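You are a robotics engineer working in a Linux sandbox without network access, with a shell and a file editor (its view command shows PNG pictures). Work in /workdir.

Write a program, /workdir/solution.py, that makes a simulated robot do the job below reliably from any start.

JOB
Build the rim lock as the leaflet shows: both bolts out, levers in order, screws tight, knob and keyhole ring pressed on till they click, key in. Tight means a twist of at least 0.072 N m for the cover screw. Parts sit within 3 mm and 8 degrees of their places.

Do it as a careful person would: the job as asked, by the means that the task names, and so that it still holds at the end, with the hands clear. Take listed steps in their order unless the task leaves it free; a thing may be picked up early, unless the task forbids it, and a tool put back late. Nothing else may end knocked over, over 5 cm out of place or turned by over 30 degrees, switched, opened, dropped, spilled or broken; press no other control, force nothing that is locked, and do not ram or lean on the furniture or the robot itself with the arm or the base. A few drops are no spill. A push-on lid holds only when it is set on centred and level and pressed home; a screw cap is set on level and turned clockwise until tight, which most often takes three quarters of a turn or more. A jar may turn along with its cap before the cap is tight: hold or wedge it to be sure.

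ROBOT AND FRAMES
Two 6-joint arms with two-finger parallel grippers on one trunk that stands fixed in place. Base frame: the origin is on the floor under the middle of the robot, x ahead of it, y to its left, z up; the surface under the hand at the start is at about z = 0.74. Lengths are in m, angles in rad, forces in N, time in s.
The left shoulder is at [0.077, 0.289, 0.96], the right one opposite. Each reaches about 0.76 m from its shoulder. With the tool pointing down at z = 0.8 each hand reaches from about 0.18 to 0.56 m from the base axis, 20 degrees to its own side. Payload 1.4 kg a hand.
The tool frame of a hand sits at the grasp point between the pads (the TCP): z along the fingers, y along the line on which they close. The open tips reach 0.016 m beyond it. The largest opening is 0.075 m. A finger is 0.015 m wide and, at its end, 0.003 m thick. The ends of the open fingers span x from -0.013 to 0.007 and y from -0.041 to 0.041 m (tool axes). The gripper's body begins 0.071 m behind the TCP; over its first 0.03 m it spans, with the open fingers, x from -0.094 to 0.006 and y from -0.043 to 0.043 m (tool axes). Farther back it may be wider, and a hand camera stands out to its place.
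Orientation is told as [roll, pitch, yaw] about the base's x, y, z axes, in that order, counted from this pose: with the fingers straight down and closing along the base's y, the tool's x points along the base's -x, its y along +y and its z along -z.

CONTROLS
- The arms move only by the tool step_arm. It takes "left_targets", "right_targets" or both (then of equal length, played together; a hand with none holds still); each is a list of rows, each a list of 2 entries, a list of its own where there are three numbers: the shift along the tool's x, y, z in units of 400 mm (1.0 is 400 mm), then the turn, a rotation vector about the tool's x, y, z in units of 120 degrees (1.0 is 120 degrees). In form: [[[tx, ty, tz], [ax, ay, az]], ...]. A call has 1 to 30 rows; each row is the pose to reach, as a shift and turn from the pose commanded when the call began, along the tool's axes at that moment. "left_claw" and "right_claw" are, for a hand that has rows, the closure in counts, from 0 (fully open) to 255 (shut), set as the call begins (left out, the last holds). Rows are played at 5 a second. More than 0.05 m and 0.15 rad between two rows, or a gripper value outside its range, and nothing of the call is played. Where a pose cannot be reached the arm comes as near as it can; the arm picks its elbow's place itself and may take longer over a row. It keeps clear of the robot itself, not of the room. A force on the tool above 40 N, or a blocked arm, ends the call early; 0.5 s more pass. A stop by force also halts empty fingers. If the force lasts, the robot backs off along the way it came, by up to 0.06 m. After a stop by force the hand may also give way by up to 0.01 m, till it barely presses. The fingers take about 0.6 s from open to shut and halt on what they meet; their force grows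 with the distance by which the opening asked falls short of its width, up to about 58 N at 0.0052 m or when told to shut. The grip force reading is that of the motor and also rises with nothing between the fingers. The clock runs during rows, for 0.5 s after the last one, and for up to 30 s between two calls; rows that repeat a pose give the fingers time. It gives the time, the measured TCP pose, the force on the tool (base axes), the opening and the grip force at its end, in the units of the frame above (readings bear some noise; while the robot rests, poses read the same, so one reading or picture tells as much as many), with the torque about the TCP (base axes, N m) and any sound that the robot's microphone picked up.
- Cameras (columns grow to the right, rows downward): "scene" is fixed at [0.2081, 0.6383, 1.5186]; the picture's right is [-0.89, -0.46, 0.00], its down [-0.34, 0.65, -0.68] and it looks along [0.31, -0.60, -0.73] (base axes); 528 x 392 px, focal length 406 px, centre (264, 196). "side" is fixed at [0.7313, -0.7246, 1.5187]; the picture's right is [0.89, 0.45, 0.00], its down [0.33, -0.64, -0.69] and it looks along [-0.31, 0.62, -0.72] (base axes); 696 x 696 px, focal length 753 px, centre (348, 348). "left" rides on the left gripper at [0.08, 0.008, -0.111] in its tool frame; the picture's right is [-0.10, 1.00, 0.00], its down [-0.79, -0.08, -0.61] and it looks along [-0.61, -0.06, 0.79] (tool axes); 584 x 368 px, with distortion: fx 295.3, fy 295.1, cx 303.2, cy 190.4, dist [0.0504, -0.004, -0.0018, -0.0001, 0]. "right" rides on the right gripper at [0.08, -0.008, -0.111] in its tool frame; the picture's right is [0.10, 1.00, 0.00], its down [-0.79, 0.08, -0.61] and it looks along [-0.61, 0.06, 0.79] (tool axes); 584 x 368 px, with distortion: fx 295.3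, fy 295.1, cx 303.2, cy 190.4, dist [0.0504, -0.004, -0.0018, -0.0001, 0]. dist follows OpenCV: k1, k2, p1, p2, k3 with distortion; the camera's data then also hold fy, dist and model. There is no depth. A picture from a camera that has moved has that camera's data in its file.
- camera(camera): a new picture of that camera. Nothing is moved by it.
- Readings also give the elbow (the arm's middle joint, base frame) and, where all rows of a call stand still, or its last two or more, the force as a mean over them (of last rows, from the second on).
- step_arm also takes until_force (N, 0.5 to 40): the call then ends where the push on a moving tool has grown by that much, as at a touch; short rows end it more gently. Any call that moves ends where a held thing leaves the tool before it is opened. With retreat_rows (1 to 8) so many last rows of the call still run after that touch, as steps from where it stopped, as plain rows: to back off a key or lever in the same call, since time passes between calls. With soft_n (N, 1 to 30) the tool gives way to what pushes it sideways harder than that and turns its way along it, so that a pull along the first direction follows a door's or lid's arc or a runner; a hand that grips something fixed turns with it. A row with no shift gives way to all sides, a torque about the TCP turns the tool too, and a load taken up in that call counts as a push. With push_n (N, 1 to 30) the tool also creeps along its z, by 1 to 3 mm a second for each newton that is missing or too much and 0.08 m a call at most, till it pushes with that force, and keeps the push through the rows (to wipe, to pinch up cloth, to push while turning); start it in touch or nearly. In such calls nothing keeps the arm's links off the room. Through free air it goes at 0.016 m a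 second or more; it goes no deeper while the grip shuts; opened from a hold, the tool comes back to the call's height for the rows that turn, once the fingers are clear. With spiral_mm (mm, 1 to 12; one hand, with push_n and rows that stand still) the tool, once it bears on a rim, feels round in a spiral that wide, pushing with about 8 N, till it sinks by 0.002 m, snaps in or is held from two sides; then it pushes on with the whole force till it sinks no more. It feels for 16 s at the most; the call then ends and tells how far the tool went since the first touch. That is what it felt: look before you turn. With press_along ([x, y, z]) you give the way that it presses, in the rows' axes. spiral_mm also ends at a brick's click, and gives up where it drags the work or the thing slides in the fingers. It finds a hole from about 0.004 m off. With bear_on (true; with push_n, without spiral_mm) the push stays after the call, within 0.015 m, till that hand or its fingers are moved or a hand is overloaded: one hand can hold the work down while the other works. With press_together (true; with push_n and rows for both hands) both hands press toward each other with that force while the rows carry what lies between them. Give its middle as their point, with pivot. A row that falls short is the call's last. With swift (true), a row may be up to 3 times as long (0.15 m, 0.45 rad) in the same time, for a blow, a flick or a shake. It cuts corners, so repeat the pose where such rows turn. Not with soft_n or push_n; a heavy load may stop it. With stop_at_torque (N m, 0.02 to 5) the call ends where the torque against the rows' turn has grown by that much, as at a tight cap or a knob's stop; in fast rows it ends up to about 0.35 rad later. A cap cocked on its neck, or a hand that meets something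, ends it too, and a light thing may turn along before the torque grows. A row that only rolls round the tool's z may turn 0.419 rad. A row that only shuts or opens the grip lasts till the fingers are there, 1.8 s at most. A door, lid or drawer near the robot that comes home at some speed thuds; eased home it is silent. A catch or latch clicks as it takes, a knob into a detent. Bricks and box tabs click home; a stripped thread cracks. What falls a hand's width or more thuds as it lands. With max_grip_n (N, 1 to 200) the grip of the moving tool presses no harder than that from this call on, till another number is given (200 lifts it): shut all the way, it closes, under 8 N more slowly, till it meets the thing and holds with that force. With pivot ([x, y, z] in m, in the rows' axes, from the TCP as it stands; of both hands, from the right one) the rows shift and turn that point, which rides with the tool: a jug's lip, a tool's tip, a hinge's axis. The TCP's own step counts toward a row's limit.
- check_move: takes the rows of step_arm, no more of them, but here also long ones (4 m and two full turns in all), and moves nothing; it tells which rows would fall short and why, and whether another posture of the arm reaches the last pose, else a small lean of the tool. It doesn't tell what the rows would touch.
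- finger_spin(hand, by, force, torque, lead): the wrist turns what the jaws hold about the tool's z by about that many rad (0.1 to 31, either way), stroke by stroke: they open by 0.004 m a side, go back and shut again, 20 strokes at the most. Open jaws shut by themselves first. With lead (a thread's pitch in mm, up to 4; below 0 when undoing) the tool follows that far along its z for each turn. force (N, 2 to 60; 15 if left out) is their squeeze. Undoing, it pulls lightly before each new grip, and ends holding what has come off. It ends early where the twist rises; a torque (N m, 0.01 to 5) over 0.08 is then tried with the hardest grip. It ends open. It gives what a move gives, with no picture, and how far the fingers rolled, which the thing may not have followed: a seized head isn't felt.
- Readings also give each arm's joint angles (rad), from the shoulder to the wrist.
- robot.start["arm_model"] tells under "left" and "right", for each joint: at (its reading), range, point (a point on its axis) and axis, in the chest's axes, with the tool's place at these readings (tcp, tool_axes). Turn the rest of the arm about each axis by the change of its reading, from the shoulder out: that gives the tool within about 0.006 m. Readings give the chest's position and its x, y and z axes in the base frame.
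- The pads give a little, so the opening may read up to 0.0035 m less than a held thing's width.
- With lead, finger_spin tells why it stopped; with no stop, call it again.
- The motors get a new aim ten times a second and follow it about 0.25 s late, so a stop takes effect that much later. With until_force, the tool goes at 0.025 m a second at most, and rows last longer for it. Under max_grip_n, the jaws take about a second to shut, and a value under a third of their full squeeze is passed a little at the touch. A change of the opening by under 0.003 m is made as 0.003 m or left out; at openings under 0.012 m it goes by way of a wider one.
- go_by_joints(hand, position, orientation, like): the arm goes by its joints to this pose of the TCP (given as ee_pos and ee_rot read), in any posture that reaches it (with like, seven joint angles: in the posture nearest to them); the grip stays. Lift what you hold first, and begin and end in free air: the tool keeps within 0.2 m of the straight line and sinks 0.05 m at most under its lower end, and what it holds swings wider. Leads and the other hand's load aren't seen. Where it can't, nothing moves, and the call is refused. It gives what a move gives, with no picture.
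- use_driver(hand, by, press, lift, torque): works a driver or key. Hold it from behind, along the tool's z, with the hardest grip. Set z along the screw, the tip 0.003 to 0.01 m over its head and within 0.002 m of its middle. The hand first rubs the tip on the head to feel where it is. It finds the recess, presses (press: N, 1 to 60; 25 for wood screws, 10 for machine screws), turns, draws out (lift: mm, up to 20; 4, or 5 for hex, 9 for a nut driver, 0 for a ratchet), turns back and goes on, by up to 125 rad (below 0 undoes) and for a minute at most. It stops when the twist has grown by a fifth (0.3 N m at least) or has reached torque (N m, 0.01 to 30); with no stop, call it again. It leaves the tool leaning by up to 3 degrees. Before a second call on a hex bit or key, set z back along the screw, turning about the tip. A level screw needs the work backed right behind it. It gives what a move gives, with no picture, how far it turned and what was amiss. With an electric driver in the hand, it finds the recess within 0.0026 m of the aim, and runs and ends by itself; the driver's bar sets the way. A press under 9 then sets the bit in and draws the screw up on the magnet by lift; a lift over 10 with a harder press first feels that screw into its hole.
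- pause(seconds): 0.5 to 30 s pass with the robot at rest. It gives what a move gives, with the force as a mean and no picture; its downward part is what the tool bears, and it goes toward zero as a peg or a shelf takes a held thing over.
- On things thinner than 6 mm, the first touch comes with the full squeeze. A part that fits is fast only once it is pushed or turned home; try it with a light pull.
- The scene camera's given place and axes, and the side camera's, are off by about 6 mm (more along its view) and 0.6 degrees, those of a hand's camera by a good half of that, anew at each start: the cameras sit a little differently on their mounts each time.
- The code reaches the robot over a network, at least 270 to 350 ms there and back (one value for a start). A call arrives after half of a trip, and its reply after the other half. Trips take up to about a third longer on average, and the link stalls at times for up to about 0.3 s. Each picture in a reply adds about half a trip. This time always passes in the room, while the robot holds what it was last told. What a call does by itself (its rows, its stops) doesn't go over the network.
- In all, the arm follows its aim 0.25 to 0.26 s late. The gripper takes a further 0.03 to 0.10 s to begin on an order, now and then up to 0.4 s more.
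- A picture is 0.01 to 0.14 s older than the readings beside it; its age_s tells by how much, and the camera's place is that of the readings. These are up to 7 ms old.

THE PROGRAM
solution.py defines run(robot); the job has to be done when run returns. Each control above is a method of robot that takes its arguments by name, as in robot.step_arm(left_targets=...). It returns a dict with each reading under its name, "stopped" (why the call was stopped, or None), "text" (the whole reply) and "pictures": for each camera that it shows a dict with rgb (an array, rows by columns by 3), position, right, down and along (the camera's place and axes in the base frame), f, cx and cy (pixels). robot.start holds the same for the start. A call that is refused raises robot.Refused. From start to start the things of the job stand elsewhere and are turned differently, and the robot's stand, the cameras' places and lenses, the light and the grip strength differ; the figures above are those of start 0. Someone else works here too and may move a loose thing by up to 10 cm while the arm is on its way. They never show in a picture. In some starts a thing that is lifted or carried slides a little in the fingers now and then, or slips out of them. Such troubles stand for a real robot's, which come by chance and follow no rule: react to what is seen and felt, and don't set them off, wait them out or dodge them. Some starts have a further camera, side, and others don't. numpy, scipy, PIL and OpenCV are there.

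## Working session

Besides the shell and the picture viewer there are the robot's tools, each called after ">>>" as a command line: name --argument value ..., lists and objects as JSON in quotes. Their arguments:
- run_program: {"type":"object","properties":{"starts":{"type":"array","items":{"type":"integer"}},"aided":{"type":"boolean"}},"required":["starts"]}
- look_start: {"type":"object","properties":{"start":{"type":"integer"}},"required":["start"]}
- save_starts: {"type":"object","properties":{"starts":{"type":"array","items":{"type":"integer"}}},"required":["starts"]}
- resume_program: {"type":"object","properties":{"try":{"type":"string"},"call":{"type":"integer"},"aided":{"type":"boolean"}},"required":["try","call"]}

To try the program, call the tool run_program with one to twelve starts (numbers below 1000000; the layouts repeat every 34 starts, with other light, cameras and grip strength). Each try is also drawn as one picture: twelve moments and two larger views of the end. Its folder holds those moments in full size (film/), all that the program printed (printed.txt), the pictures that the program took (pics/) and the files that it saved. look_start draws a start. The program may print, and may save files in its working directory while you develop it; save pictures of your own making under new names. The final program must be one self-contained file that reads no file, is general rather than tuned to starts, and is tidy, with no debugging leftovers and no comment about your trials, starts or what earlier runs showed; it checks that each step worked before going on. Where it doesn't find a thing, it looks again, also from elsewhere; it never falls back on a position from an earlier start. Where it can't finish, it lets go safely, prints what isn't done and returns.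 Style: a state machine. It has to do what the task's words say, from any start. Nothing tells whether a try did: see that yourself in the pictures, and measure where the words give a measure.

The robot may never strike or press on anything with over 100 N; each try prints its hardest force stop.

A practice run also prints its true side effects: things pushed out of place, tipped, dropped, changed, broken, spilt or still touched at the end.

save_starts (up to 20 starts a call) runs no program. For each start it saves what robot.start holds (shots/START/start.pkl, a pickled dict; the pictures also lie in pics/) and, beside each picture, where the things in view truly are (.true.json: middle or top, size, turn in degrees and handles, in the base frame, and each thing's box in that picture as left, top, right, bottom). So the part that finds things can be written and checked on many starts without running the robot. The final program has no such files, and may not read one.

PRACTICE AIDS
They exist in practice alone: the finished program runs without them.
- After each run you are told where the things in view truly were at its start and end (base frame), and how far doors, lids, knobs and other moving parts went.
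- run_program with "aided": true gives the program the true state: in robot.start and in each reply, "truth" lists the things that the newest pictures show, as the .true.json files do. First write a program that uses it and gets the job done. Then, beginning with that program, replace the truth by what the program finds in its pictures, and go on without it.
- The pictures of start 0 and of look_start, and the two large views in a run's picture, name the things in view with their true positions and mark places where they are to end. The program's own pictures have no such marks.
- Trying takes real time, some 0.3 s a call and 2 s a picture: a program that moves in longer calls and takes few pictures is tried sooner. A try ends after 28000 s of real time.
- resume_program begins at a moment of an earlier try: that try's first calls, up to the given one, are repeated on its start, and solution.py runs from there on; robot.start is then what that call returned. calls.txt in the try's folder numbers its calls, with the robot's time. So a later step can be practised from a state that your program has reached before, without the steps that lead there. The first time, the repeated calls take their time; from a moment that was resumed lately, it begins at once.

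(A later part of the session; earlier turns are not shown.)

```bash
cd /workdir && cat src/d_view.py src/d_wfit.py src/e_find.py src/e_kin.py
```

```text
# ---------------------------------------------------------------- pictures and edge fitting

def sample(image, uv):
    """Bilinear samples of an image at an array of pixel positions."""
    count = uv[..., 0].size
    grid = np.zeros((count // 1024 + 1, 1024, 2), np.float32)
    grid.reshape(-1, 2)[:count] = uv.reshape(-1, 2)
    values = cv2.remap(image, grid, None, cv2.INTER_LINEAR, borderMode=cv2.BORDER_REPLICATE)
    return values.reshape(-1, *image.shape[2:])[:count].reshape(uv.shape[:-1] + image.shape[2:])


class View:
    """One picture of a hand camera, with the camera's pose and the hand's own shapes in its frame."""
    COLOURS = np.array([[0.3, 0.55, 0.15], [0.6, -0.6, 0.0], [0.4, 0.4, -0.8]], np.float32)

    def __init__(self, picture, camera=None):
        self.picture, self.rgb = picture, picture["rgb"]
        self.focal = np.array([picture["f"], picture["fy"]])
        self.middle = np.array([picture["cx"], picture["cy"]]) - 0.5
        self.distortion = np.array(picture["dist"])
        self.camera = camera
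        self.hand = []
        self._slopes = {}
        self.materials = None

    @property
    def eye(self):
        return self.camera[:3, 3]

    def project(self, points):
        """Pixel positions; points out of sight land far outside the picture."""
        local = (points - self.eye) @ self.camera[:3, :3]
        xy = local[..., :2] / np.maximum(local[..., 2:], 1e-3)
        xy = np.clip(xy, -2, 2)
        x, y = xy[..., 0], xy[..., 1]
        k1, k2, p1, p2 = self.distortion[:4]
        r = x * x + y * y
        skew = np.stack([2 * p1 * x * y + p2 * (r + 2 * x * x), p1 * (r + 2 * y * y) + 2 * p2 * x * y], -1)
        return (xy * (1 + k1 * r + k2 * r * r)[..., None] + skew) * self.focal + self.middle

    def rays(self, uv):
        """Directions, in the camera's axes, of some pixels."""
        xy = cv2.undistortPoints(((uv - self.middle) / self.focal)[:, None], np.eye(3), self.distortion)
        return np.c_[xy[:, 0], np.ones(len(uv))]

    def shows(self, uv, margin=3):
        return ((uv > margin) & (uv < np.array(self.rgb.shape[1::-1]) - 1 - margin)).all(-1)

    def tints(self, blur):
        """Log of brightness, of green over red and of blue over green at each pixel."""
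        r, g, b = np.moveaxis(np.log(cv2.GaussianBlur(self.rgb.astype(np.float32), (0, 0), blur) + 8), -1, 0)
        return np.dstack([(r + g + b) / 3, g - r, b - g])

    def slopes(self, cue, coarse):
        """Gradients as a tensor per pixel, scaled so that the picture's grain is about 1.

        The cue "shade" takes brightness and colour, "tint" only the table's green, which
        passes over the highlights on steel.
        """
        if (cue, coarse) not in self._slopes:
            if cue == "shade":
                image = cv2.GaussianBlur(self.rgb.astype(np.float32), (0, 0), 0.7) @ self.COLOURS.T
                least = 0.004 * cv2.GaussianBlur(image[..., 0], (0, 0), 4)[..., None] + 0.1
            else:
                image, least = self.tints(0.9)[..., 1:] * np.float32([1, 0]), 0.002
            gx, gy = (cv2.Scharr(image, cv2.CV_32F, *d) / 32 for d in ((1, 0), (0, 1)))
            scale = np.hypot(1.5 * np.median(np.abs(gx[:150:2, ::2]), axis=(0, 1)), least).astype(np.float32) * 1.7
            gx, gy = gx / scale, gy / scale
            tensor = np.dstack([(gx * gx).sum(2), (gx * gy).sum(2), (gy * gy).sum(2)])
            if coarse:
                tensor = cv2.GaussianBlur(tensor / (1 + (tensor[..., :1] + tensor[..., 2:]) / 30), (0, 0), 1.0)
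            self._slopes[cue, coarse] = tensor
        return self._slopes[cue, coarse]

    def contrast(self, uv, normals, cue, coarse=False):
        """Strength of the edge that runs across each normal, less that of one along it."""
        xx, xy, yy = np.moveaxis(sample(self.slopes(cue, coarse), uv), -1, 0)
        u, v = np.moveaxis(normals.astype(np.float32), -1, 0)
        across = np.maximum(xx * (u * u) + xy * (2 * u * v) + yy * (v * v), 0)
        return np.maximum(np.sqrt(across) - np.sqrt(np.maximum(xx + yy - across, 0)), 0)

    def hand_shapes(self):
        return [(shape, self.camera @ where) for shape, where in self.hand]

    def sees(self, points, things=()):
        """Tells which points lie in the picture, hidden neither by the hand nor by the things."""
        seen = self.shows(self.project(points))
        for shape, where in [*self.hand_shapes(), *things]:
            back = inv(where)
            seen[seen] = ~shape.hides(apply(back, points[seen]), apply(back, self.eye))
        return seen

    def visible_edges(self, shape, where, others=(), most=10000):
        """Points and tangents, in the shape's frame, of its edges that this picture shows."""
        rows = shape.edges(apply(inv(where), self.eye))
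        rows = rows[::len(rows) // most + 1]
        probes = apply(where, rows[:, :3] + 0.5 * rows[:, 6:])
        rows = rows[self.sees(probes, [(shape, where), *others]) & (probes[:, 2] > TABLE - 3)]
        return rows[:, :3], rows[:, 3:6]

    def outline(self, points, tangents):
        """Pixel positions, unit normals and lengths in pixels of edge pieces."""
        uv = self.project(points)
        along = self.project(points + tangents) - uv
        return uv, unit(along[..., ::-1] * (1, -1)), np.linalg.norm(along, axis=-1)

    def edge_offsets(self, uv, normals, spread, cue):
        """How far along each normal the picture's nearest edge lies, and how far to trust it."""
        steps = np.arange(-np.ceil(2.5 * spread + 1), np.ceil(2.5 * spread + 1) + 0.1, 0.5)
        across = normals[:, None]
        line, along = uv[:, None] + across * steps[:, None], across[..., ::-1] * (1, -1)
        profile = sum(self.contrast(line + s * along, across, cue) for s in (-1, 0, 1)) / 3
        before, here, after = profile[:, :-4], profile[:, 2:-2], profile[:, 4:]
        peak = (here >= profile[:, 1:-3]) & (here > profile[:, 3:-1]) & (here > np.maximum(before, after))
        offsets = steps[2:-2] + 0.5 * (after - before) / np.maximum(2 * here - before - after, 1e-6)
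        votes = peak * np.sqrt(here) * here ** 2 / (here ** 2 + 6) * np.exp(-0.5 * (offsets / spread) ** 2)
        return (votes * np.where(peak, offsets, 0)).sum(1) / (votes.sum(1) + 1e-9), votes.sum(1) / (votes.sum(1) + 0.7)



def twist_about(frame, twist):
    """The motion, in the base frame, of a twist given in the axes of `frame`."""
    return frame @ pose(twist[:3], rot(twist[3:])) @ inv(frame)


def pixel_motion(view, points, frame):
    """How the points' pixels move with each of the six parts of a twist."""
    axes = frame[:3, :3].T
    moves = [*axes, *np.cross(axes[:, None], points - frame[:3, 3])]
    uv = view.project(points)
    return np.stack([(view.project(points + 1e-3 * move) - uv) * 1e3 for move in moves], -1)


class Match:
    """Lays a shape's edges over those in some pictures."""

    def __init__(self, views, shape, others=(), cue="shade"):
        self.views, self.shape, self.others, self.cue = views, shape, others, cue
        self.covariance = None

    def _edges(self, where, most):
        """For each picture, up to `most` of the visible edge pieces in the shape's own frame."""
        for view in self.views:
            points, tangents = view.visible_edges(self.shape, where, self.others, most)
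            if len(points) > 5:
                yield view, points, tangents

    def search(self, guess, frame, *ranges):
        """The best of the poses on a grid of twists (six ranges, in mm and degrees) about `frame`."""
        twists = np.array(list(itertools.product(*ranges))) * sigmas(1, 1)
        total = -1e-4 * np.linalg.norm(twists, axis=1)
        for view, points, tangents in self._edges(guess, 500):
            points, tangents = apply(guess, points), tangents @ guess[:3, :3].T
            uv, normals, lengths = view.outline(points, tangents)
            motion = pixel_motion(view, points, frame).reshape(-1, 6)
            for chunk in np.array_split(np.arange(len(twists)), len(twists) // 2000 + 1):
                moved = uv + (twists[chunk] @ motion.T).reshape(len(chunk), -1, 2)
                contrast = view.contrast(moved, normals, self.cue, coarse=True)
                total[chunk] += (contrast / (contrast + 2)) @ np.minimum(lengths, 1.5)
        return twist_about(frame, twists[total.argmax()]) @ guess

    def refine(self, guess, frame, doubt, spreads=(2.5, 1.5, 1, 0.7, 0.7)):
        """Least-squares pose near the guess; `doubt` holds the guess's spread in the axes of `frame`."""
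        twist, where = np.zeros(6), guess
        for step, spread in enumerate(spreads):
            if step in (0, len(spreads) - 2):
                edges = list(self._edges(where, 2500))
            normal, pull = np.diag(doubt ** -2.0), -twist / doubt ** 2
            for view, points, tangents in edges:
                points = apply(where, points)
                uv, normals, lengths = view.outline(points, tangents @ where[:3, :3].T)
                offsets, trust = view.edge_offsets(uv, normals, spread, self.cue)
                rows = np.einsum("nik,ni->nk", pixel_motion(view, points, frame), normals)
                weights = trust * np.minimum(lengths, 1.5) / (2 + spread ** 2)
                normal += (rows.T * weights) @ rows
                pull += rows.T @ (weights * offsets)
            twist += np.linalg.solve(normal, pull * (1.5 if step < len(spreads) - 1 else 1))
            where = twist_about(frame, twist) @ guess
        axes = np.kron(np.eye(2), frame[:3, :3])
        self.covariance = axes @ np.linalg.inv(normal) @ axes.T
        return where

    def score(self, where):
        """The share, from 0 to 1, of the shape's visible edges that the pictures bear out."""
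        found, expected = 0.0, 15.0
        for view, points, tangents in self._edges(where, 1500):
            uv, normals, lengths = view.outline(apply(where, points), tangents @ where[:3, :3].T)
            found += view.edge_offsets(uv, normals, 0.7, self.cue)[1] @ np.minimum(lengths, 1.5)
            expected += np.minimum(lengths, 1.5).sum()
        return found / expected


# ---------------------------------------------------------------- finding things by their colours

def ramp(values, low, high):
    return np.clip((values - low) / (high - low), 0, 1)


def silhouette(view, things, grow):
    """Marks the pixels that some things may cover."""
    mask = np.zeros(view.rgb.shape[:2], np.uint8)
    for shape, where in things:
        for corners in shape.corners:
            points = apply(where, corners)
            points = points[(points - view.eye) @ view.camera[:3, 2] > 10]
            if len(points) > 2:
                cv2.fillConvexPoly(mask, cv2.convexHull(np.rint(view.project(points)).astype(np.int32)), 1)
    return cv2.dilate(mask, np.ones((2 * grow + 1,) * 2, np.uint8)) > 0


def materials(view):
    """How much each pixel looks like each material, from 0 to 255, judged against the table near it."""
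    tints = view.tints(0.8)
    light, green, blue = np.moveaxis(tints, -1, 0)
    free = ~silhouette(view, view.hand_shapes(), 4)
    teal = free & (green > 0.1) & (green < 0.45) & (blue < 0.7 * green + 0.02) & (blue > -0.15)
    usual = np.median(tints[teal], axis=0) if teal.sum() > 500 else np.array([4.9, 0.2, 0.0])
    plain = free & (np.abs(green - usual[1]) < 0.09) & (np.abs(blue - usual[2]) < 0.06)
    bright = (light > usual[0] + 0.3) & (green > -0.03) & (blue > -0.15)
    broad = cv2.morphologyEx((bright | ~free).astype(np.uint8), cv2.MORPH_OPEN, np.ones((61, 61), np.uint8)) > 0
    sunlit = free & bright & (broad | (green > 0.06))
    weights = ((plain & (light > usual[0] - 0.25)) | sunlit).astype(np.float32)[..., None]
    sums = cv2.GaussianBlur(np.dstack([tints * weights, weights]), (0, 0), 14)
    light, green, blue = np.moveaxis(tints - (sums[..., :3] + 0.01 * usual) / (sums[..., 3:] + 0.01), -1, 0)
    warm = ramp(-green - blue, 0.22, 0.42) * ramp(-blue, 0.02, 0.1)
    dark = ramp(-light, -0.3, -0.1) * ramp(blue - green, 0.1, 0.2) * (1 - warm)
    foreign = np.maximum(ramp(-green, 0.04, 0.11), ramp(np.abs(blue), 0.1, 0.2))
    shares = {"free": free, "table": 1 - foreign, "warm": warm, "dark": dark, "steel": foreign * (1 - warm),
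              "white": ramp(light, 0.05, 0.25) * foreign * ramp(blue, -0.22, -0.12),
              "yellow": ramp(-blue, 0.3, 0.5) * ramp(-green, 0.1, 0.2), "red": ramp(blue - green, 0.5, 0.8),
              "green": ramp(green - blue, 0.25, 0.5), "blue": ramp(blue, 0.2, 0.35)}
    return {name: (share * 255).astype(np.uint8) for name, share in shares.items()}


class Chart:
    """What some pictures show of a level plane, seen from above."""
    CELL = 2.0
    LOW, HIGH = np.array([150.0, -600.0]), np.array([830.0, 600.0])

    def __init__(self, views, height, known=()):
        eyes = np.array([view.eye[:2] for view in views])
        self.low = np.maximum(self.LOW, eyes.min(0) - 420)
        axes = [np.arange(a, b, self.CELL) for a, b in zip(self.low, np.minimum(self.HIGH, eyes.max(0) + 420))]
        self.cells = np.dstack([*np.meshgrid(*axes, indexing="ij"), np.full([len(a) for a in axes], height)])
        self.layers = []
        for view in views:
            view.materials = view.materials or materials(view)
            uv = view.project(self.cells).astype(np.float32)
            clear = ((view.materials["free"] > 0) & ~silhouette(view, known, 2)).astype(np.float32)
            sight = self.cells - view.eye
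            sharpness = (np.abs(sight[..., 2]) * 250 / (sight ** 2).sum(2)) ** 4
            self.layers.append((view, uv, cv2.remap(clear, uv, None, cv2.INTER_LINEAR) * sharpness.astype(np.float32)))

    def of(self, material):
        """From -1 to 1 how much each cell looks like the material; slightly below 0 where it was not seen."""
        votes = sum(weight * (cv2.remap(view.materials[material], uv, None, cv2.INTER_LINEAR) / np.float32(127.5) - 1)
                    for view, uv, weight in self.layers)
        return (votes - 0.0006) / (sum(weight for _, _, weight in self.layers) + 0.003)


def stencils(shape, rest, yaws):
    """For each yaw, weights over the shape's footprint and over a band round it."""
    points = apply(rest, shape.origin + (np.argwhere(shape.voxels) + 0.5) * shape.VOXEL)[:, :2]
    half = int(np.linalg.norm(points, axis=1).max() / Chart.CELL) + 10
    fine = np.zeros((4 * (2 * half + 1),) * 2, np.uint8)
    fine[tuple((4 * (points / Chart.CELL + half + 0.5)).astype(int).T)] = 1
    fine = cv2.morphologyEx(fine, cv2.MORPH_CLOSE, np.ones((3, 3), np.uint8))
    away = ndimage.distance_transform_edt(1 - fine) * Chart.CELL / 4
    masks = np.dstack([fine, (away > 2 + shape.radius / 60) & (away < 7 + shape.radius / 20)]).astype(np.float32)
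    masks = cv2.resize(masks, None, fx=0.25, fy=0.25, interpolation=cv2.INTER_AREA)
    for yaw in yaws:
        turned = cv2.warpAffine(masks, cv2.getRotationMatrix2D((half, half), yaw, 1), masks.shape[:2])
        yield np.moveaxis(turned / turned.sum((0, 1)), -1, 0)


def likely_places(part, rest, views, known, count):
    """The places at which the colours best suit the part, as (suitability, frame on the table)."""
    mark = part.mark or part.shape
    chart = Chart(views, TABLE + apply(rest, mark.centre)[2], known)
    inside = chart.of(part.colour)
    around = chart.of(part.ground) if part.ground else -inside
    yaws = [0.0] if part.is_round(rest) else np.arange(0, 360, np.clip(600 / mark.radius, 4, 20))
    fits = np.array([cv2.filter2D(inside, -1, inner, borderType=cv2.BORDER_CONSTANT)
                     + cv2.filter2D(around, -1, outer, borderType=cv2.BORDER_CONSTANT)
                     for inner, outer in stencils(mark, rest, yaws)]) / 2
    best = fits.max(0)
    peaks = np.argwhere((best == ndimage.maximum_filter(best, int(mark.radius / 5) + 5)) & (best > 0.3))
    peaks = sorted(map(tuple, peaks), key=lambda cell: -best[cell])[:count]
    return [(best[i, j], flat(*chart.cells[i, j, :2], TABLE, yaws[fits[:, i, j].argmax()])) for i, j in peaks]


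def best_views(views, shape, where, known, count):
    """The pictures that show most of a shape, and show it largest."""
    points = apply(where, shape.some(40))
    worth = [view.sees(points, known).mean() ** 2 * view.eye[2] / np.linalg.norm(view.eye - points.mean(0)) ** 2
             for view in views]
    return [views[k] for k in np.argsort(worth)[::-1][:count] if worth[k] > 0.3 * max(worth)]


def fit_lying(part, guess, views, known, shift, yaw):
    """Fits a part that lies within about that many mm and degrees of the guess."""
    match = Match(views, part.shape, known, part.cue)
    frame = pose(apply(guess, part.shape.centre))
    stride = max(1.0, shift / 6)
    yaws = [0] if part.is_round(guess) else steps(yaw, min(5.0, 150 * stride / part.shape.radius))
    guess = match.search(guess, frame, steps(shift, stride), steps(shift, stride), [0], [0], [0], yaws)
    if part.rock:
        for scale in (1, 0.5):
            rock = steps(part.rock * scale, 4 * scale)
            guess = match.search(guess, frame, *[steps(6 * scale, 3 * scale)] * 2, rock, rock, rock, steps(2, 2) * scale)
    found = match.refine(guess, frame, part.looseness + sigmas((0, 0, 0.8), 0))
    return match.score(found), found


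def search(part, rest, views, known, count=4):
    """Sightings of a part as (likelihood, pose), the best first."""
    sightings = []
    for suitability, place in likely_places(part, rest, views, known, count):
        chosen = best_views(views, part.shape, place @ rest, known, 3)
        for flip in (0,) if part.is_round(rest) else (0, 180):
            middle = pose(apply(rest, (part.mark or part.shape).centre) * (1, 1, 0))
            guess = place @ middle @ flat(0, 0, 0, flip) @ inv(middle) @ rest
            score, found = fit_lying(part, guess, chosen, known, 4 + part.shape.radius / 30, 6 + 400 / part.shape.radius)
            sightings.append((score * suitability, found))
    return sorted(sightings, key=lambda s: -s[0])

# ---------------------------------------------------------------- arm geometry

def spun(axis, angles):
    """Poses that turn about the x, y or z axis (0, 1 or 2) by an array of angles."""
    i, j = (axis + 1) % 3, (axis + 2) % 3
    t = np.tile(np.eye(4), (*np.shape(angles), 1, 1))
    t[..., i, i] = t[..., j, j] = np.cos(angles)
    t[..., j, i] = np.sin(angles)
    t[..., i, j] = -t[..., j, i]
    return t


class Linkage:
    """Kinematics of one arm. At zero the upper arm stands, the forearm is level and the hand hangs."""
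    AXES = (2, 1, 1, 1, 0, 2)
    STRETCHED = 0.2 - np.pi / 2

    def __init__(self, model, chest):
        moving = [0, 1, 3, 4, 5, 6]
        at, limits, axes, points = (np.array(model[k])[moving] for k in ("at", "range", "axis", "point"))
        points = (points + chest) * 1000
        tool = pose((np.array(model["tcp"]) + chest) * 1000, Rotation.from_matrix(model["tool_axes"]).as_matrix().T)
        wrist = points[4] + axes[4] * ((points[5] - points[4]) @ axes[4])
        self.base = np.r_[points[0, :2], points[1, 2]]
        self.lengths = np.linalg.norm(np.diff([self.base, *points[1:4], wrist], axis=0), axis=1)
        self.wrist = apply(inv(tool), wrist)
        offset, upper, fore, drop = self.lengths
        self.links = [pose(self.base), pose(X * offset), pose(Z * upper), pose(X * fore), pose(-Z * drop), pose()]
        self.flange = inv(pose(self.wrist, HAND_DOWN))
        start = self.joints(tool)
        signs = np.sign([frame[:3, k] @ axis for frame, k, axis in zip(self.frames(start), self.AXES, axes)])
        self.limits = np.sort(start[:, None] + signs[:, None] * (limits - at[:, None]))

    def frames(self, joints):
        """The pose of each link, and last that of the tool."""
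        frames = [np.eye(4)]
        for link, axis, angle in zip(self.links, self.AXES, np.moveaxis(joints, -1, 0)):
            frames.append(frames[-1] @ link @ spun(axis, angle))
        return frames[1:] + [frames[-1] @ self.flange]

    def tool(self, joints):
        return self.frames(joints)[-1]

    def joints(self, tool):
        """Joint angles for tool poses; NaN where the arm is too short."""
        offset, upper, fore, drop = self.lengths
        x, y, z = np.moveaxis(tool[..., :3, :3] @ self.wrist + tool[..., :3, 3] - self.base, -1, 0)
        yaw = np.arctan2(y, x)
        m = spun(2, -yaw)[..., :3, :3] @ tool[..., :3, :3] @ HAND_DOWN
        pitch = np.arctan2(m[..., 0, 2], m[..., 2, 2])
        out, up = np.hypot(x, y) - offset + drop * np.sin(pitch), z + drop * np.cos(pitch)
        span = np.hypot(out, up)
        with np.errstate(invalid="ignore"):
            shoulder = np.arctan2(out, up) - np.arccos((upper ** 2 + span ** 2 - fore ** 2) / (2 * upper * span))
            elbow = np.arcsin((upper ** 2 + fore ** 2 - span ** 2) / (2 * upper * fore))
            side = -np.arcsin(m[..., 1, 2])
        return np.stack([yaw, shoulder, elbow, pitch - shoulder - elbow, side,
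                         np.arctan2(m[..., 1, 0], m[..., 1, 1])], -1)

    def leeway(self, joints):
        """Degrees left to the nearest joint limit or to the stretched elbow."""
        room = np.minimum(joints - self.limits[:, 0], self.limits[:, 1] - joints)
        room[..., 2] = np.minimum(room[..., 2], (joints[..., 2] - self.STRETCHED) / 2)
        return np.degrees(np.nan_to_num(room.min(-1), nan=-1.0))
```

```bash
cd /workdir && cat dev/wrap.py tools/mk.py dev/x5.py tools/ev.py tools/snap.py tools/sub.py; ls tools dev runs
```

```text
# ================================================================ development wrapper
import zlib, pickle, time, io, os, traceback
VERBOSE = True
class Tap:
    def __init__(s, robot, calls=0): s.r, s.start, s.calls, s.t, s.last = robot, robot.start, calls, 0.0, None
    def __getattr__(s, name):
        def call(**kw):
            out = getattr(s.r, name)(**kw); s.calls += 1; s.t = out.get('time', s.t); s.last = out
            odd = [l for l in out.get('text', '').split('\n') if l and not l.startswith(('left_', 'right_', 'chest', 'time', 'left joints allow', 'right joints allow'))]
            if odd and name != 'camera': say('   <%s %s> %s' % (name, {k: v for k, v in kw.items() if 'targets' not in k and k != 'press_along'}, ' | '.join(odd)[:500]), {k: out[k] for k in out if 'sound' in k})
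            return out
        return call
_LOG = open('log.txt', 'w'); _EV = open('events.pkl', 'wb'); _TAP = [None]; _JOB = [None]; _N = [0]
def say(*a):
    t = _TAP[0]; print('%4d %6.1f' % (t.calls, t.t), *a, file=_LOG, flush=True)
def f1(v): return '[' + ' '.join('%.1f' % x for x in v) + ']'
def tw(t): return f1(t[:3]) + f1(np.degrees(t[3:]))
def _name(shape): return next((k for k, v in globals().items() if v is shape), None)
def _vid(v):
    if not hasattr(v, 'vid'):
        v.vid = _N[0]; _N[0] += 1
        pickle.dump(('view', v.vid, dict(v.picture, rgb=cv2.imencode('.png', v.rgb)[1]), v.camera, v.arm.side, v.arm.opening, v.arm.mount, v.reading), _EV); _EV.flush()
    return v.vid
def _fit(kind, views, shape, others, guess, found, score):
    ids = [_vid(v) for v in views]
    pickle.dump(('fit', kind, ids, _name(shape), [(_name(s), w) for s, w in others], guess, found, score, _TAP[0].calls), _EV); _EV.flush()
    say('   %s v%s %s score %.2f moved %s' % (kind, ids, _name(shape), score, tw(twist_between(guess, found, shape.centre))))
_track = track
def track(match, guess, *a):
    s, f = _track(match, guess, *a); _fit('track', match.views, match.shape, match.others, guess, f, s); return s, f
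_fl = fit_lying
def fit_lying(part, guess, views, known, *a):
    s, f = _fl(part, guess, views, known, *a)
    if _JOB[0].part is not None and len(views) == 1: _fit('lying', views, part.shape, known, guess, f, s)
    return s, f
_lower = Arm.lower
def lower(self, depth, *a):
    t = self.tool; _lower(self, depth, *a)
    if VERBOSE: say('      lower %.1f' % depth, 'went', f1((self.tool - t)[:3, 3]), 'strain', f1(self.strain(16 * Z)), 'tip above table %.1f' % (hand_at(self.tool, self.opening)[:, 2].min() - TABLE))
Arm.lower = lower
_hop = Arm.hop
def hop(self, landing, *a, **k):
    shift, t = (landing - self.aim)[:3, 3], self.tool; _hop(self, landing, *a, **k); h = _JOB[0].hold; g = getattr(h, 'goal', None)
    if VERBOSE or g is not None: say('      hop', f1(shift), 'went', f1((self.tool - t)[:3, 3]), 'at ' + f1(h.offset(g)) if g is not None else '')
Arm.hop = hop
_land = Arm.land
def land(self, target, *a):
    c = _TAP[0].calls; _land(self, target, *a); say('    landed in', _TAP[0].calls - c, tw(twist_between(target, self.tool, 16 * Z)))
Arm.land = land
_sink, _feel = Hold.sink, Hold.feel_in
def sink(self, goal, *a):
    c, o = _TAP[0].calls, self.offset(goal); r = _sink(self, goal, *a); say('     sink from', f1(o), 'to', f1(self.offset(goal)), 'in', _TAP[0].calls - c, r); return r
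def feel_in(self, goal, *a):
    self.goal = goal; c = _TAP[0].calls; r = _feel(self, goal, *a); say('    FEEL', self.part.name, r, 'calls', _TAP[0].calls - c, tw(twist_between(goal, self.where, self.part.tip))); self.goal = None; return r
Hold.sink, Hold.feel_in = sink, feel_in
_settle = Arm.settle
def settle(self, target, within=1.0, point=(0, 0, 0), *a):
    c = _TAP[0].calls; _settle(self, target, within, point, *a); say('    settled in', _TAP[0].calls - c, tw(twist_between(target, self.tool, point)))
Arm.settle = settle
_travel = Arm.travel
def travel(self, target):
    t = _TAP[0].t; _travel(self, target); say('    travel %s %.1f s' % (self.side, _TAP[0].t - t), tw(twist_between(target, self.tool, (0, 0, 0))), 'droop', f1(self.droop * 1000) if self.droop.any() else '')
Arm.travel = travel
_so = Arm.set_opening
def set_opening(self, width, *a):
    t = self.tool; _so(self, width, *a); say('    opening %s %.1f -> %.1f' % (self.side, width, self.opening), 'tool went', f1((self.tool - t)[:3, 3]))
Arm.set_opening = set_opening
KEEP = ('where', 'tumbled', 'fitted', 'dismissed', 'failed_grips')
def snapshot(job, state):
    b = job.bench; things = [b.case, b.rack, b.stand, *b.parts]
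    d = dict(start=dict(_TAP[0].start), state=state.__name__, part=job.part and job.part.name, calls=_TAP[0].calls,
             arms=[{k: v for k, v in vars(a).items() if k not in ('robot', 'linkage', 'reply', 'roof')} for a in b.arms],
             things={t.name: {k: getattr(t, k) for k in KEEP if hasattr(t, k)} for t in things},
             bench={k: v for k, v in vars(b).items() if k in ('rounds',)}, clutter=b.clutter and vars(b.clutter))
    if d['clutter']: d['clutter'] = {k: v if k == 'low' else np.clip(v, -127, 127).astype(np.int8) for k, v in d['clutter'].items()}
    d['start']['pictures'] = {k: dict(p, rgb=None) for k, p in d['start']['pictures'].items()}
    grip = lambda g: g and vars(g); side = lambda a: a and b.arms.index(a)
    if job.plan: p = job.plan; d['plan'] = (p.cost, side(p.arm), grip(p.grip), p.stop, side(p.taker), grip(p.taker_grip))
    if job.hold: h = job.hold; d['hold'] = (side(h.arm), grip(h.grip), {k: v for k, v in vars(h).items() if k not in ('bench', 'arm', 'part', 'grip')})
    os.makedirs('snap', exist_ok=True); pickle.dump(d, open('snap/%d.pkl' % d['calls'], 'wb'))
def restore(d, tap):
    tap.start, tap.calls = d['start'], d['calls']; job = Job(tap); b = job.bench
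    for a, v in zip(b.arms, d['arms']): vars(a).update(v)
    for t in [b.case, b.rack, b.stand, *b.parts]: vars(t).update(d['things'][t.name])
    vars(b).update(d['bench'])
    if d['clutter']: b.clutter = Clutter.__new__(Clutter); vars(b.clutter).update(d['clutter'])
    for a in b.arms:
        if b.clutter: a.roof, a.charted = b.roof, True
    job.part = d['part'] and b.named[d['part']]
    grip = lambda g: g and Grip(**{'slack': 8.0, **g}); arm = lambda k: None if k is None else b.arms[k]
    if 'plan' in d: p = d['plan']; job.plan = Plan(p[0], arm(p[1]), grip(p[2]), p[3], arm(p[4]), grip(p[5]))
    if 'hold' in d:
        h = job.hold = Hold.__new__(Hold); h.bench, h.arm, h.part, h.grip = b, arm(d['hold'][0]), job.part, grip(d['hold'][1]); vars(h).update(d['hold'][2])
    return job, getattr(job, d['state'])
def run(robot):
    tap = _TAP[0] = Tap(robot); t0 = time.time()
    if RESUME: job, state = restore(pickle.loads(zlib.decompress(RESUME)), tap)
    else: job = Job(tap); state = job.survey
    _JOB[0] = job
    if START_STATE: state = getattr(job, START_STATE)
    while state:
        snapshot(job, state); name = state.__name__
        if STOP(job, name): break
        say('==', name, job.part and job.part.name, '(real %.0f s, cpu %.0f s)' % (time.time() - t0, time.process_time()))
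        try:
            state = job.step(state) if hasattr(job, 'step') else state()
        except Exception as e:
            say(traceback.format_exc()); print('EXC', name, job.part and job.part.name, repr(e)); break
        if name == 'choose' and job.plan:
            p = job.plan; tilt = lambda T: '%.0f°' % np.degrees(np.arccos(-T[2, 2]))
            say('   plan', p.arm.side, 'cost %.1f' % p.cost, 'width', p.grip.width, 'at', f1(job.part.middle), 'tilt', tilt(job.part.where @ p.grip.tool), 'handover' if p.taker else 'relay to ' + f1(p.stop[:3, 3]) if p.stop is not None else 'direct')
    print('calls', tap.calls, 'sim %.0f' % tap.t, 'real %.0f' % (time.time() - t0), 'fitted', sum(p.fitted for p in job.bench.parts))
#!/usr/bin/env python3
"""mk.py [--resume RUN CALL] [--stop EXPR] [--state NAME] [--extra FILE]: builds the dev solution.py"""
import argparse,glob
p=argparse.ArgumentParser(); p.add_argument('--resume',nargs=2); p.add_argument('--stop',default='False'); p.add_argument('--state'); p.add_argument('--extra'); a=p.parse_args()
s=''.join(open(f).read() for f in sorted(glob.glob('/workdir/src/*.py')))
s=s.replace('\ndef run(robot):','\ndef final_run(robot):')+open('/workdir/dev/wrap.py').read()
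s+='RESUME = %r\n'%(__import__('zlib').compress(open('/workdir/runs/%s/snap/%s.pkl'%tuple(a.resume),'rb').read()) if a.resume else None)
s+='START_STATE = %r\nSTOP = lambda job, state: %s\n'%(a.state,a.stop)
if a.extra: s+=open(a.extra).read()
compile(s,'solution.py','exec'); open('/workdir/solution.py','w').write(s); print(len(s))
def probe(self):
    R0 = np.array([[-0.85, -0.47, -0.21], [-0.37, 0.84, -0.4], [0.37, -0.26, -0.89]]); R0 = Rotation.from_matrix(R0).as_matrix()
    for k, spot, cases in ((1, (330, 230), ((0, 0, 0), (0, -22, 0), (0, -22, 15), (0, -22, -15), (0, 0, 15), (0, 0, -15), (0, 35, 0))), (1, (440, 185), ((0, 0, 0), None)), (0, (385, -370), ((0, -22, 15), (0, -22, -15), (0, 0, 15), (0, 0, -15)))):
        arm = self.bench.use(self.bench.arms[k]); arm.set_opening(17)
        for c in cases:
            r = R0 if c is None else turn(Z, c[0]) @ turn(X, c[2]) @ HAND_DOWN @ turn(Y, -c[1])
            t = pose((*spot, 760), r); t = shifted(t, Z * (TABLE - hand_at(t, 17)[:, 2].min()))
            low = hand_points(17)[hand_at(t, 17)[:, 2].argmin()]
            if arm.leeway(t) < 2 or gaps(hand_at(t, 17), self.bench.others()).min() < 5: say('skip', c); continue
            arm.travel(shifted(t, 20 * Z)); arm.settle(shifted(t, 8 * Z), 3.0)
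            hs = []
            for _ in range(5):
                arm.lower(2.7); hs.append(hand_at(arm.tool, 17)[:, 2].min() - TABLE)
            say('PROBE', arm.side, spot, c, 'lowest', low, f1(hs)); arm.move(shifted(t, 20 * Z))
    for a in self.bench.arms: say('PROBE mount', a.side, f1(a.mount[:3, 3]), f1(a.errors[10:13]))
Job.probe = probe
from lib import *
class FakeArm: pass
def events(run):
    f=open(glob.glob(f'/workdir/runs/{run}*/events.pkl')[0] if not os.path.exists(f'/workdir/runs/{run}/events.pkl') else f'/workdir/runs/{run}/events.pkl','rb'); V={}; F=[]
    while True:
        try: e=pickle.load(f)
        except Exception: break
        if e[0]=='view':
            _,k,p,cam,side,op,mount,reading=e; p['rgb']=cv2.imdecode(p['rgb'],1); v=View(p,cam); v.hand=[(s,inv(mount)@w) for s,w in hand_shapes(op)]
            v.side,v.opening,v.mount,v.reading,v.vid=side,op,mount,reading,k; v.tool=cam@inv(mount); V[k]=v
        else:
            _,kind,ids,sh,others,guess,found,score,call=e; G=globals(); o=R(); o.kind,o.views,o.name,o.shape,o.guess,o.found,o.score,o.call=kind,[V[i] for i in ids],sh,G.get(sh),guess,found,score,call
            o.others=[(G[s],w) for s,w in others if s]; F.append(o)
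    return V,F
class R: pass
def show(run,picks,size=520,cols=3,guess=False):
    """picks: list of 'vid' or 'vid:SHAPE' (crop round that shape); all fits of the view are drawn"""
    V,F=events(run); ims=[]; labels=[]
    for p in picks:
        vid,*rest=str(p).split(':'); v=V[int(vid)]; fs=[f for f in F if v in f.views]
        items=[(f.shape,f.guess if guess else f.found) for f in fs]; box=None; pad=12
        if rest and rest[0]=='all': box=[(0,0),(583,367)]
        elif rest and rest[0][0].isdigit(): b=list(map(int,rest[0].split(','))); box=[b[:2],b[2:]]; pad=0
        elif rest:
            f=next(f for f in fs if f.name==rest[0]); box=v.project(apply(f.found,f.shape.skin)); box=np.clip(box,0,[583,367]); pad=22
        U=[v.project(apply(T,v.visible_edges(f.shape,T,f.others)[0])) for f,(S,T) in zip(fs,items)]
        B=np.vstack(U) if box is None else np.array(box); 
        if not len(B): B=np.array([(0,0),(583,367)])
        a=np.clip(B.min(0)-pad,0,[570,355]).astype(int); b=np.maximum(B.max(0)+pad,a+10).astype(int)
        im=v.rgb[a[1]:b[1],a[0]:b[0]]; im=(255*np.clip(im/max(np.percentile(im,97),1),0,1)**.7).astype(np.uint8); z=size/max(im.shape[:2])
        im=cv2.resize(im,None,fx=z,fy=z,interpolation=cv2.INTER_CUBIC)
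        for A,c in zip(U,[(255,0,0),(0,255,0),(0,255,255),(255,0,255),(255,255,0)]*3):
            for u in ((A-a+.5)*z-.5).round().astype(int):
                if 0<=u[0]<im.shape[1] and 0<=u[1]<im.shape[0]: im[u[1],u[0]]=c
        ims.append(im); labels.append('v%s '%vid+' '.join('%s %.2f'%(f.name[:5],f.score) for f in fs))
    mont(ims,cols,labels=labels)
if __name__=='__main__':
    a=sys.argv[2:]; kw={k:int(v) for k,v in (x.split('=') for x in a if '=' in x)}
    show(sys.argv[1],[x for x in a if '=' not in x],**kw)
from layouts import *
def load_snap(run,call):
    d=pickle.load(open(f'/workdir/runs/{run}/snap/{call}.pkl','rb')); r=R(); r.start=d['start']; job=Job(r); b=job.bench
    for a,v in zip(b.arms,d['arms']): vars(a).update(v)
    for t in [b.case,b.rack,b.stand,*b.parts]: vars(t).update(d['things'][t.name])
    if d['clutter']: b.clutter=Clutter.__new__(Clutter); vars(b.clutter).update(d['clutter'])
    job.d=d; return job
def why(B,p):
    P=Planner(B,p)
    for arm in B.arms:
        T=p.where@P.tools; rise=30*way_in(T); ok=np.isfinite(P.own); n0=ok.sum(); l0=arm.leeway(T); l1=arm.leeway(moved(T,rise))
        ok0=ok&(l0>2); ok&=np.isfinite(P.reach_costs(arm,T,rise)); pts=hand_at(T,P.widths+P.slacks)
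        ok2=ok&((pts[...,2]-MARGIN).min(1)>TABLE-.5); ok3=ok2&(B.clutter.leaflet_gap(pts)>MARGIN).all(1)&(platform_gap(pts)>25).all(1); c=P.pick_costs(arm,p.where)
        print(' ',p.name,p.middle.round(),arm.side,'own',n0,'reach',ok0.sum(),ok.sum(),'table',ok2.sum(),'leaflet',ok3.sum(),'free',np.isfinite(c).sum(),'home',np.isfinite(P.home[arm]).sum(),'best leeway %.1f'%np.where(np.isfinite(P.own),l0,-9).max())
def sub(f,a,b):
    f='/workdir/src/'+f if '/' not in f else f
    s=open(f).read(); assert s.count(a)==1,(f,a,s.count(a)); open(f,'w').write(s.replace(a,b))
def cut(f,start,end,new):
    """replaces from `start` up to (not including) `end`"""
    f='/workdir/src/'+f if '/' not in f else f
    s=open(f).read(); assert s.count(start)==1,(f,start,s.count(start)); i=s.index(start); j=s.index(end,i+1) if end else len(s); open(f,'w').write(s[:i]+new+s[j:])
dev:
cases.pkl
kin0.py
leaflets.pkl
params0.py
survey.py
wrap.py
x1.py
x2.py
x3.py
x4.py
x5.py

runs:
003_start0
004_start0
005_start0
006_start0
007_start0
008_start0
009_start0
010_start1
011_start9
012_start0
012_start12
012_start15
012_start22
013_start0
013_start2
013_start3
013_start4
014_start2
015_start4
016_start0
016_start16
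016_start19
016_start7
017_start19
018_start19
019_start19
020_start19
021_start19
022_start19
023_start19
024_start19
025_start19
026_start19
027_start19
028_start19
029_start19
030_start19

tools:
ba.py
calfit.py
dimfit.py
dry.py
ev.py
fitparts.py
kinfit.py
layouts.py
lib.py
mk.py
mont.py
offline.py
ortho.py
plans.py
resurvey.py
sfm.py
snap.py
stats.py
sub.py
truth.py
```

```bash
cd /workdir && cat tools/lib.py tools/layouts.py tools/plans.py tools/offline.py tools/dry.py tools/truth.py; ls shots | head -50; du -sh runs; df -h /workdir | tail -1; cat runs/029_start19/log.txt | grep PROBE; cat runs/030_start19/log.txt | grep PROBE
```

```text
import sys,pickle,time,glob,os
sys.path.insert(0,'/workdir/tools')
for _f in sorted(glob.glob('/workdir/src/*.py')): exec(compile(open(_f).read(),_f,'exec'))
from mont import mont
np.set_printoptions(precision=2,suppress=True,linewidth=200)
def draw(v,items,z=3,pad=12,others=(),box=None):
    U=[v.project(apply(T,v.visible_edges(S,T,others)[0])) for S,T in items]; A=np.vstack(U+[v.project(apply(items[0][1],items[0][0].centre[None]))])
    B=A if box is None else np.array(box); a=np.clip(B.min(0)-pad,0,[570,355]).astype(int); b=np.maximum(B.max(0)+pad,a+10).astype(int)
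    im=v.rgb[a[1]:b[1],a[0]:b[0]]; im=(255*np.clip(im/max(np.percentile(im,97),1),0,1)**.8).astype(np.uint8)
    if z>10: z=min(8,z/max(im.shape[:2]))
    im=cv2.resize(im,None,fx=z,fy=z,interpolation=cv2.INTER_CUBIC)
    for u in ((A-a+.5)*z-.5).round().astype(int):
        if 0<=u[0]<im.shape[1] and 0<=u[1]<im.shape[0]: im[u[1],u[0]]=(255,0,0)
    return im
from offline import *
CASES=pickle.load(open('/workdir/dev/cases.pkl','rb')); CASES[23]=(520,-95,90); CASES[29]=(450,-140,90)
LEAF=pickle.load(open('/workdir/dev/leaflets.pkl','rb'))
def fake_clutter(n):
    c=Clutter.__new__(Clutter); b=LEAF[n].copy(); b[:,:150]&=False; b[:,-150:]&=False; b=ndimage.binary_dilation(b,iterations=3); c.low=np.array([150.,-600.])
    c.to_broad=(ndimage.distance_transform_edt(~b)-ndimage.distance_transform_edt(b))*2; b[:25]=True; c.to_any=ndimage.distance_transform_edt(~b)*2
    return c
def layout(n):
    r=R(); r.start=pickle.load(open(f'/workdir/shots/{n}/start.pkl','rb')); B=Bench([Arm(r,s) for s in('right','left')]); B.clutter=fake_clutter(n)
    rng=np.random.default_rng(n); T=truth(n); used=[]
    lev=[t for t in T if 'lever' in t['name']]; yaw=lev[0]['yaw']+180
    B.case.where=flat(*CASES[n][:2],TABLE,CASES[n][2])
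    for p in B.parts:
        ts=[t for t in T if t['name']==NAMES.get(p.name,p.name.replace(' lever',' lock lever')) and t not in used]
        if not ts: continue
        t=ts[0]; used.append(t); y=t['yaw']+{'follower':90}.get(p.name,180)
        if p.name in('key','first screw','second screw'): y=rng.uniform(0,360)
        W=flat(0,0,TABLE,y)@p.rests[0]; d=np.array(t['centre'])*1000-apply(W,p.shape.centre)
        p.where=shifted(W,d*(1,1,p.name in('cover','spindle')))
    B.rack.where=shifted(B.named['blue lever'].where,-14*Z); B.stand.where=shifted(B.named['spindle'].where,-4*Z)
    return B
def att(T): 
    z=T[:3,2]; return '%2.0f°'%np.degrees(np.arccos(-z[2]))
import sys; sys.path.insert(0,'/workdir/tools')
from snap import *
for n in map(int,sys.argv[1:]):
    B=layout(n); out=[]; t0=time.time()
    for p in B.parts:
        if p.where is not None:
            try:
                pl=Planner(B,p).best()
                if not np.isfinite(pl.cost): raise Setback()
                kind='H' if pl.taker else 'R' if pl.stop is not None else ''
                out.append('%s:%s%s%.0f'%(p.name[:3],pl.arm.side[0],kind,pl.cost))
            except Setback as e: out.append(p.name[:3]+':XXX'); why(B,p)
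        p.where=B.case.where@p.home
    print(n,' '.join(out),'%.0fs'%(time.time()-t0),flush=True)
from lib import *
from truth import truth
class R: pass
NAMES={'deadbolt':'brass deadbolt','latch':'bevelled brass bolt','follower':'brass follower','spring':'latch spring','cover':'black lock cover','first screw':'cover screw','second screw':'cover screw','spindle':'square spindle','rose':'brass knob rose','keyhole ring':'brass keyhole ring','knob':'white china knob','key':'long bit key'}
def true_of(n,part):
    nm=NAMES.get(part.name,part.name.replace(' lever',' lock lever'))
    return [np.array(t['centre'])*1000 for t in truth(n%34) if t['name']==nm]
def load(path):
    S,L=pickle.load(open(path+'/log.pkl','rb')); r=R(); r.start=S
    A={s:Arm(r,s) for s in('right','left')}; V=[]
    for s,a in A.items(): a.find_eye([l[1] for l in L if l[0]==s][:4])
    for s,p,rd in L:
        if '012_' in path:
            a=A[s]; q=a.linkage.joints(rd)[0]; a.play_taken=np.clip(a.play_taken+a.swing-q,-a.PLAY,a.PLAY); a.swing=q; rd=nudged(rd,np.r_[0,0,0,Z*a.play_taken],a.linkage.base)
        v=View(p); v.arm,v.reading,v.shapes=A[s],rd,hand_shapes(75); A[s].place(v); V.append(v)
    return A,V
def load_ba(n):
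    A,V=load(f'runs/012_start{n}'); E,W,SS=pickle.load(open(f'runs/012_start{n}/ba.pkl','rb'))
    P={p.name:p for p in [*fixtures(),*works(),*trim()]}
    for s,a in A.items(): a.errors=E[s]
    for v in V: v.arm.place(v); v.materials=materials(v)
    for k,w in W.items(): P[k].where=w
    S=[]
    for i,k,seen,w in SS:
        s=Sighting.__new__(Sighting); s.view,s.thing,s.seen,s.weight=V[i],P[k],seen,w; S.append(s)
    return A,V,P,S
"""A kinematic stand-in for the robot, to catch coding slips in the moves."""
from snap import *
class Dry:
    def __init__(s,arms): s.arms={a.side:a for a in arms}; s.P={a.side:a.aim.copy() for a in arms}; s.op={a.side:a.opening/1000 for a in arms}; s.trace=[]
    def reply(s):
        r=dict(stopped=None,text='')
        for k,T in s.P.items(): r[k+'_ee_pos']=T[:3,3]/1000; r[k+'_ee_rot']=Rotation.from_matrix(T[:3,:3]@HAND_DOWN).as_euler('xyz'); r[k+'_opening']=s.op[k]
        return r
    def step_arm(s,**kw):
        for k in s.P:
            if k+'_targets' in kw:
                T0=s.P[k]; assert len(kw[k+'_targets'])<=30
                for t,a in kw[k+'_targets']:
                    T=T0@pose(np.array(t)*400,rot(np.radians(np.array(a)*120))); assert np.linalg.norm((T-s.P[k])[:3,3])<50 and angle_between(T,s.P[k])<8.6; s.P[k]=T; s.trace.append(T)
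            if k+'_claw' in kw: s.op[k]=.075*(1-kw[k+'_claw']/255)
        return s.reply()
    def go_by_joints(s,**kw): return s.reply()
def dry(B):
    r=Dry(B.arms)
    for a in B.arms: a.robot=r
    return r
import json,glob,sys,os
def truth(n):
    T={}
    for f in sorted(glob.glob(f'/workdir/shots/{n}/pics/*.true.json')):
        for t in json.load(open(f))['things']:
            k=(t['name'],tuple(t.get('centre',t.get('top',[]))))
            T.setdefault(k,dict(t,cams=[]))['cams'].append(os.path.basename(f).split('_')[1].split('.')[0])
    return list(T.values())
if __name__=='__main__':
    for n in sys.argv[1:]:
        print('start',n)
        for t in sorted(truth(n),key=lambda t:t['name']):
            print('  ',{k:v for k,v in t.items() if k!='box'})
0
1
10
11
12
13
14
15
16
17
18
19
2
20
21
22
23
24
25
26
27
28
29
3
30
31
32
33
4
5
6
7
8
9
655M	runs
/dev/vda        252G  2.3G   79G   3% /
 412  743.2 PROBE yaw 0 tilt 0 lowest [-6.8  0.  16. ] [5.0 2.6 0.4 -1.7 -2.4]
 420  754.1 PROBE yaw 0 tilt 12 lowest [ 5.1  0.  16. ] [5.1 2.4 -0.2 -1.7 -2.0]
 428  764.9 PROBE yaw 0 tilt 25 lowest [ 5.1  0.  16. ] [4.3 1.9 -0.3 -1.8 -1.9]
 436  776.0 PROBE yaw 0 tilt 40 lowest [ 5.1  0.  16. ] [3.9 1.7 -0.6 -1.7 -2.0]
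 444  789.1 PROBE yaw 0 tilt -10 lowest [-6.8  0.  16. ] [5.4 3.3 0.6 -1.7 -1.9]
 452  799.7 PROBE yaw 0 tilt -18 lowest [-6.8  0.  16. ] [4.5 2.1 -0.1 -1.5 -1.6]
 460  810.7 PROBE yaw 0 tilt -26 lowest [-6.8  0.  16. ] [5.4 3.4 0.6 -1.0 -1.1]
 468  821.9 PROBE yaw 0 tilt -31 lowest [-6.8  0.  16. ] [6.6 4.3 2.2 -0.7 -1.1]
 476  837.2 PROBE yaw 70 tilt -26 lowest [-6.8  0.  16. ] [4.8 3.3 3.1 3.2 3.0]
 484  848.6 PROBE yaw 70 tilt 0 lowest [-6.8  0.  16. ] [5.8 3.0 0.7 -2.0 -2.2]
 492  860.2 PROBE yaw 70 tilt 40 lowest [ 5.1  0.  16. ] [5.4 3.4 -0.1 -0.8 -0.9]
 413  747.0 PROBE left (330, 230) (0, 0, 0) lowest [-6.8  8.5 16. ] [5.6 3.7 3.6 3.5 3.4]
 421  758.0 PROBE left (330, 230) (0, -22, 0) lowest [-6.8  8.5 16. ] [5.3 4.3 4.3 4.2 4.1]
 429  768.4 PROBE left (330, 230) (0, -22, 15) lowest [ -6.8 -11.3  16. ] [5.5 4.6 4.5 4.5 4.4]
 437  780.2 PROBE left (330, 230) (0, -22, -15) lowest [-6.8 11.3 16. ] [5.9 4.5 4.3 4.3 4.2]
 445  792.3 PROBE left (330, 230) (0, 0, 15) lowest [ -6.8 -11.3  16. ] [5.2 3.8 3.7 3.3 3.4]
 453  803.3 PROBE left (330, 230) (0, 0, -15) lowest [-6.8 11.3 16. ] [5.6 3.5 3.5 3.4 3.2]
 461  815.3 PROBE left (330, 230) (0, 35, 0) lowest [ 5.1  8.5 16. ] [4.5 3.5 3.3 3.2 2.9]
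 470  829.9 PROBE left (440, 185) (0, 0, 0) lowest [-6.8  8.5 16. ] [6.0 3.4 3.2 3.1 3.0]
 478  841.7 PROBE left (440, 185) None lowest [-6.8 11.3 16. ] [6.2 4.3 4.0 3.5 3.6]
 488  860.4 PROBE right (385, -370) (0, -22, -15) lowest [-6.8 11.3 16. ] [6.4 3.6 1.1 -1.1 -1.2]
 496  872.9 PROBE right (385, -370) (0, 0, 15) lowest [ -6.8 -11.3  16. ] [5.6 3.0 0.1 -1.9 -2.0]
 504  884.2 PROBE right (385, -370) (0, 0, -15) lowest [-6.8 11.3 16. ] [6.5 3.2 0.7 -2.0 -2.1]
 505  885.4 PROBE mount right [81.0 -8.8 -113.5] [0.1 0.2 0.9]
 505  885.4 PROBE mount left [81.3 6.0 -109.2] [0.1 0.5 -1.5]
```

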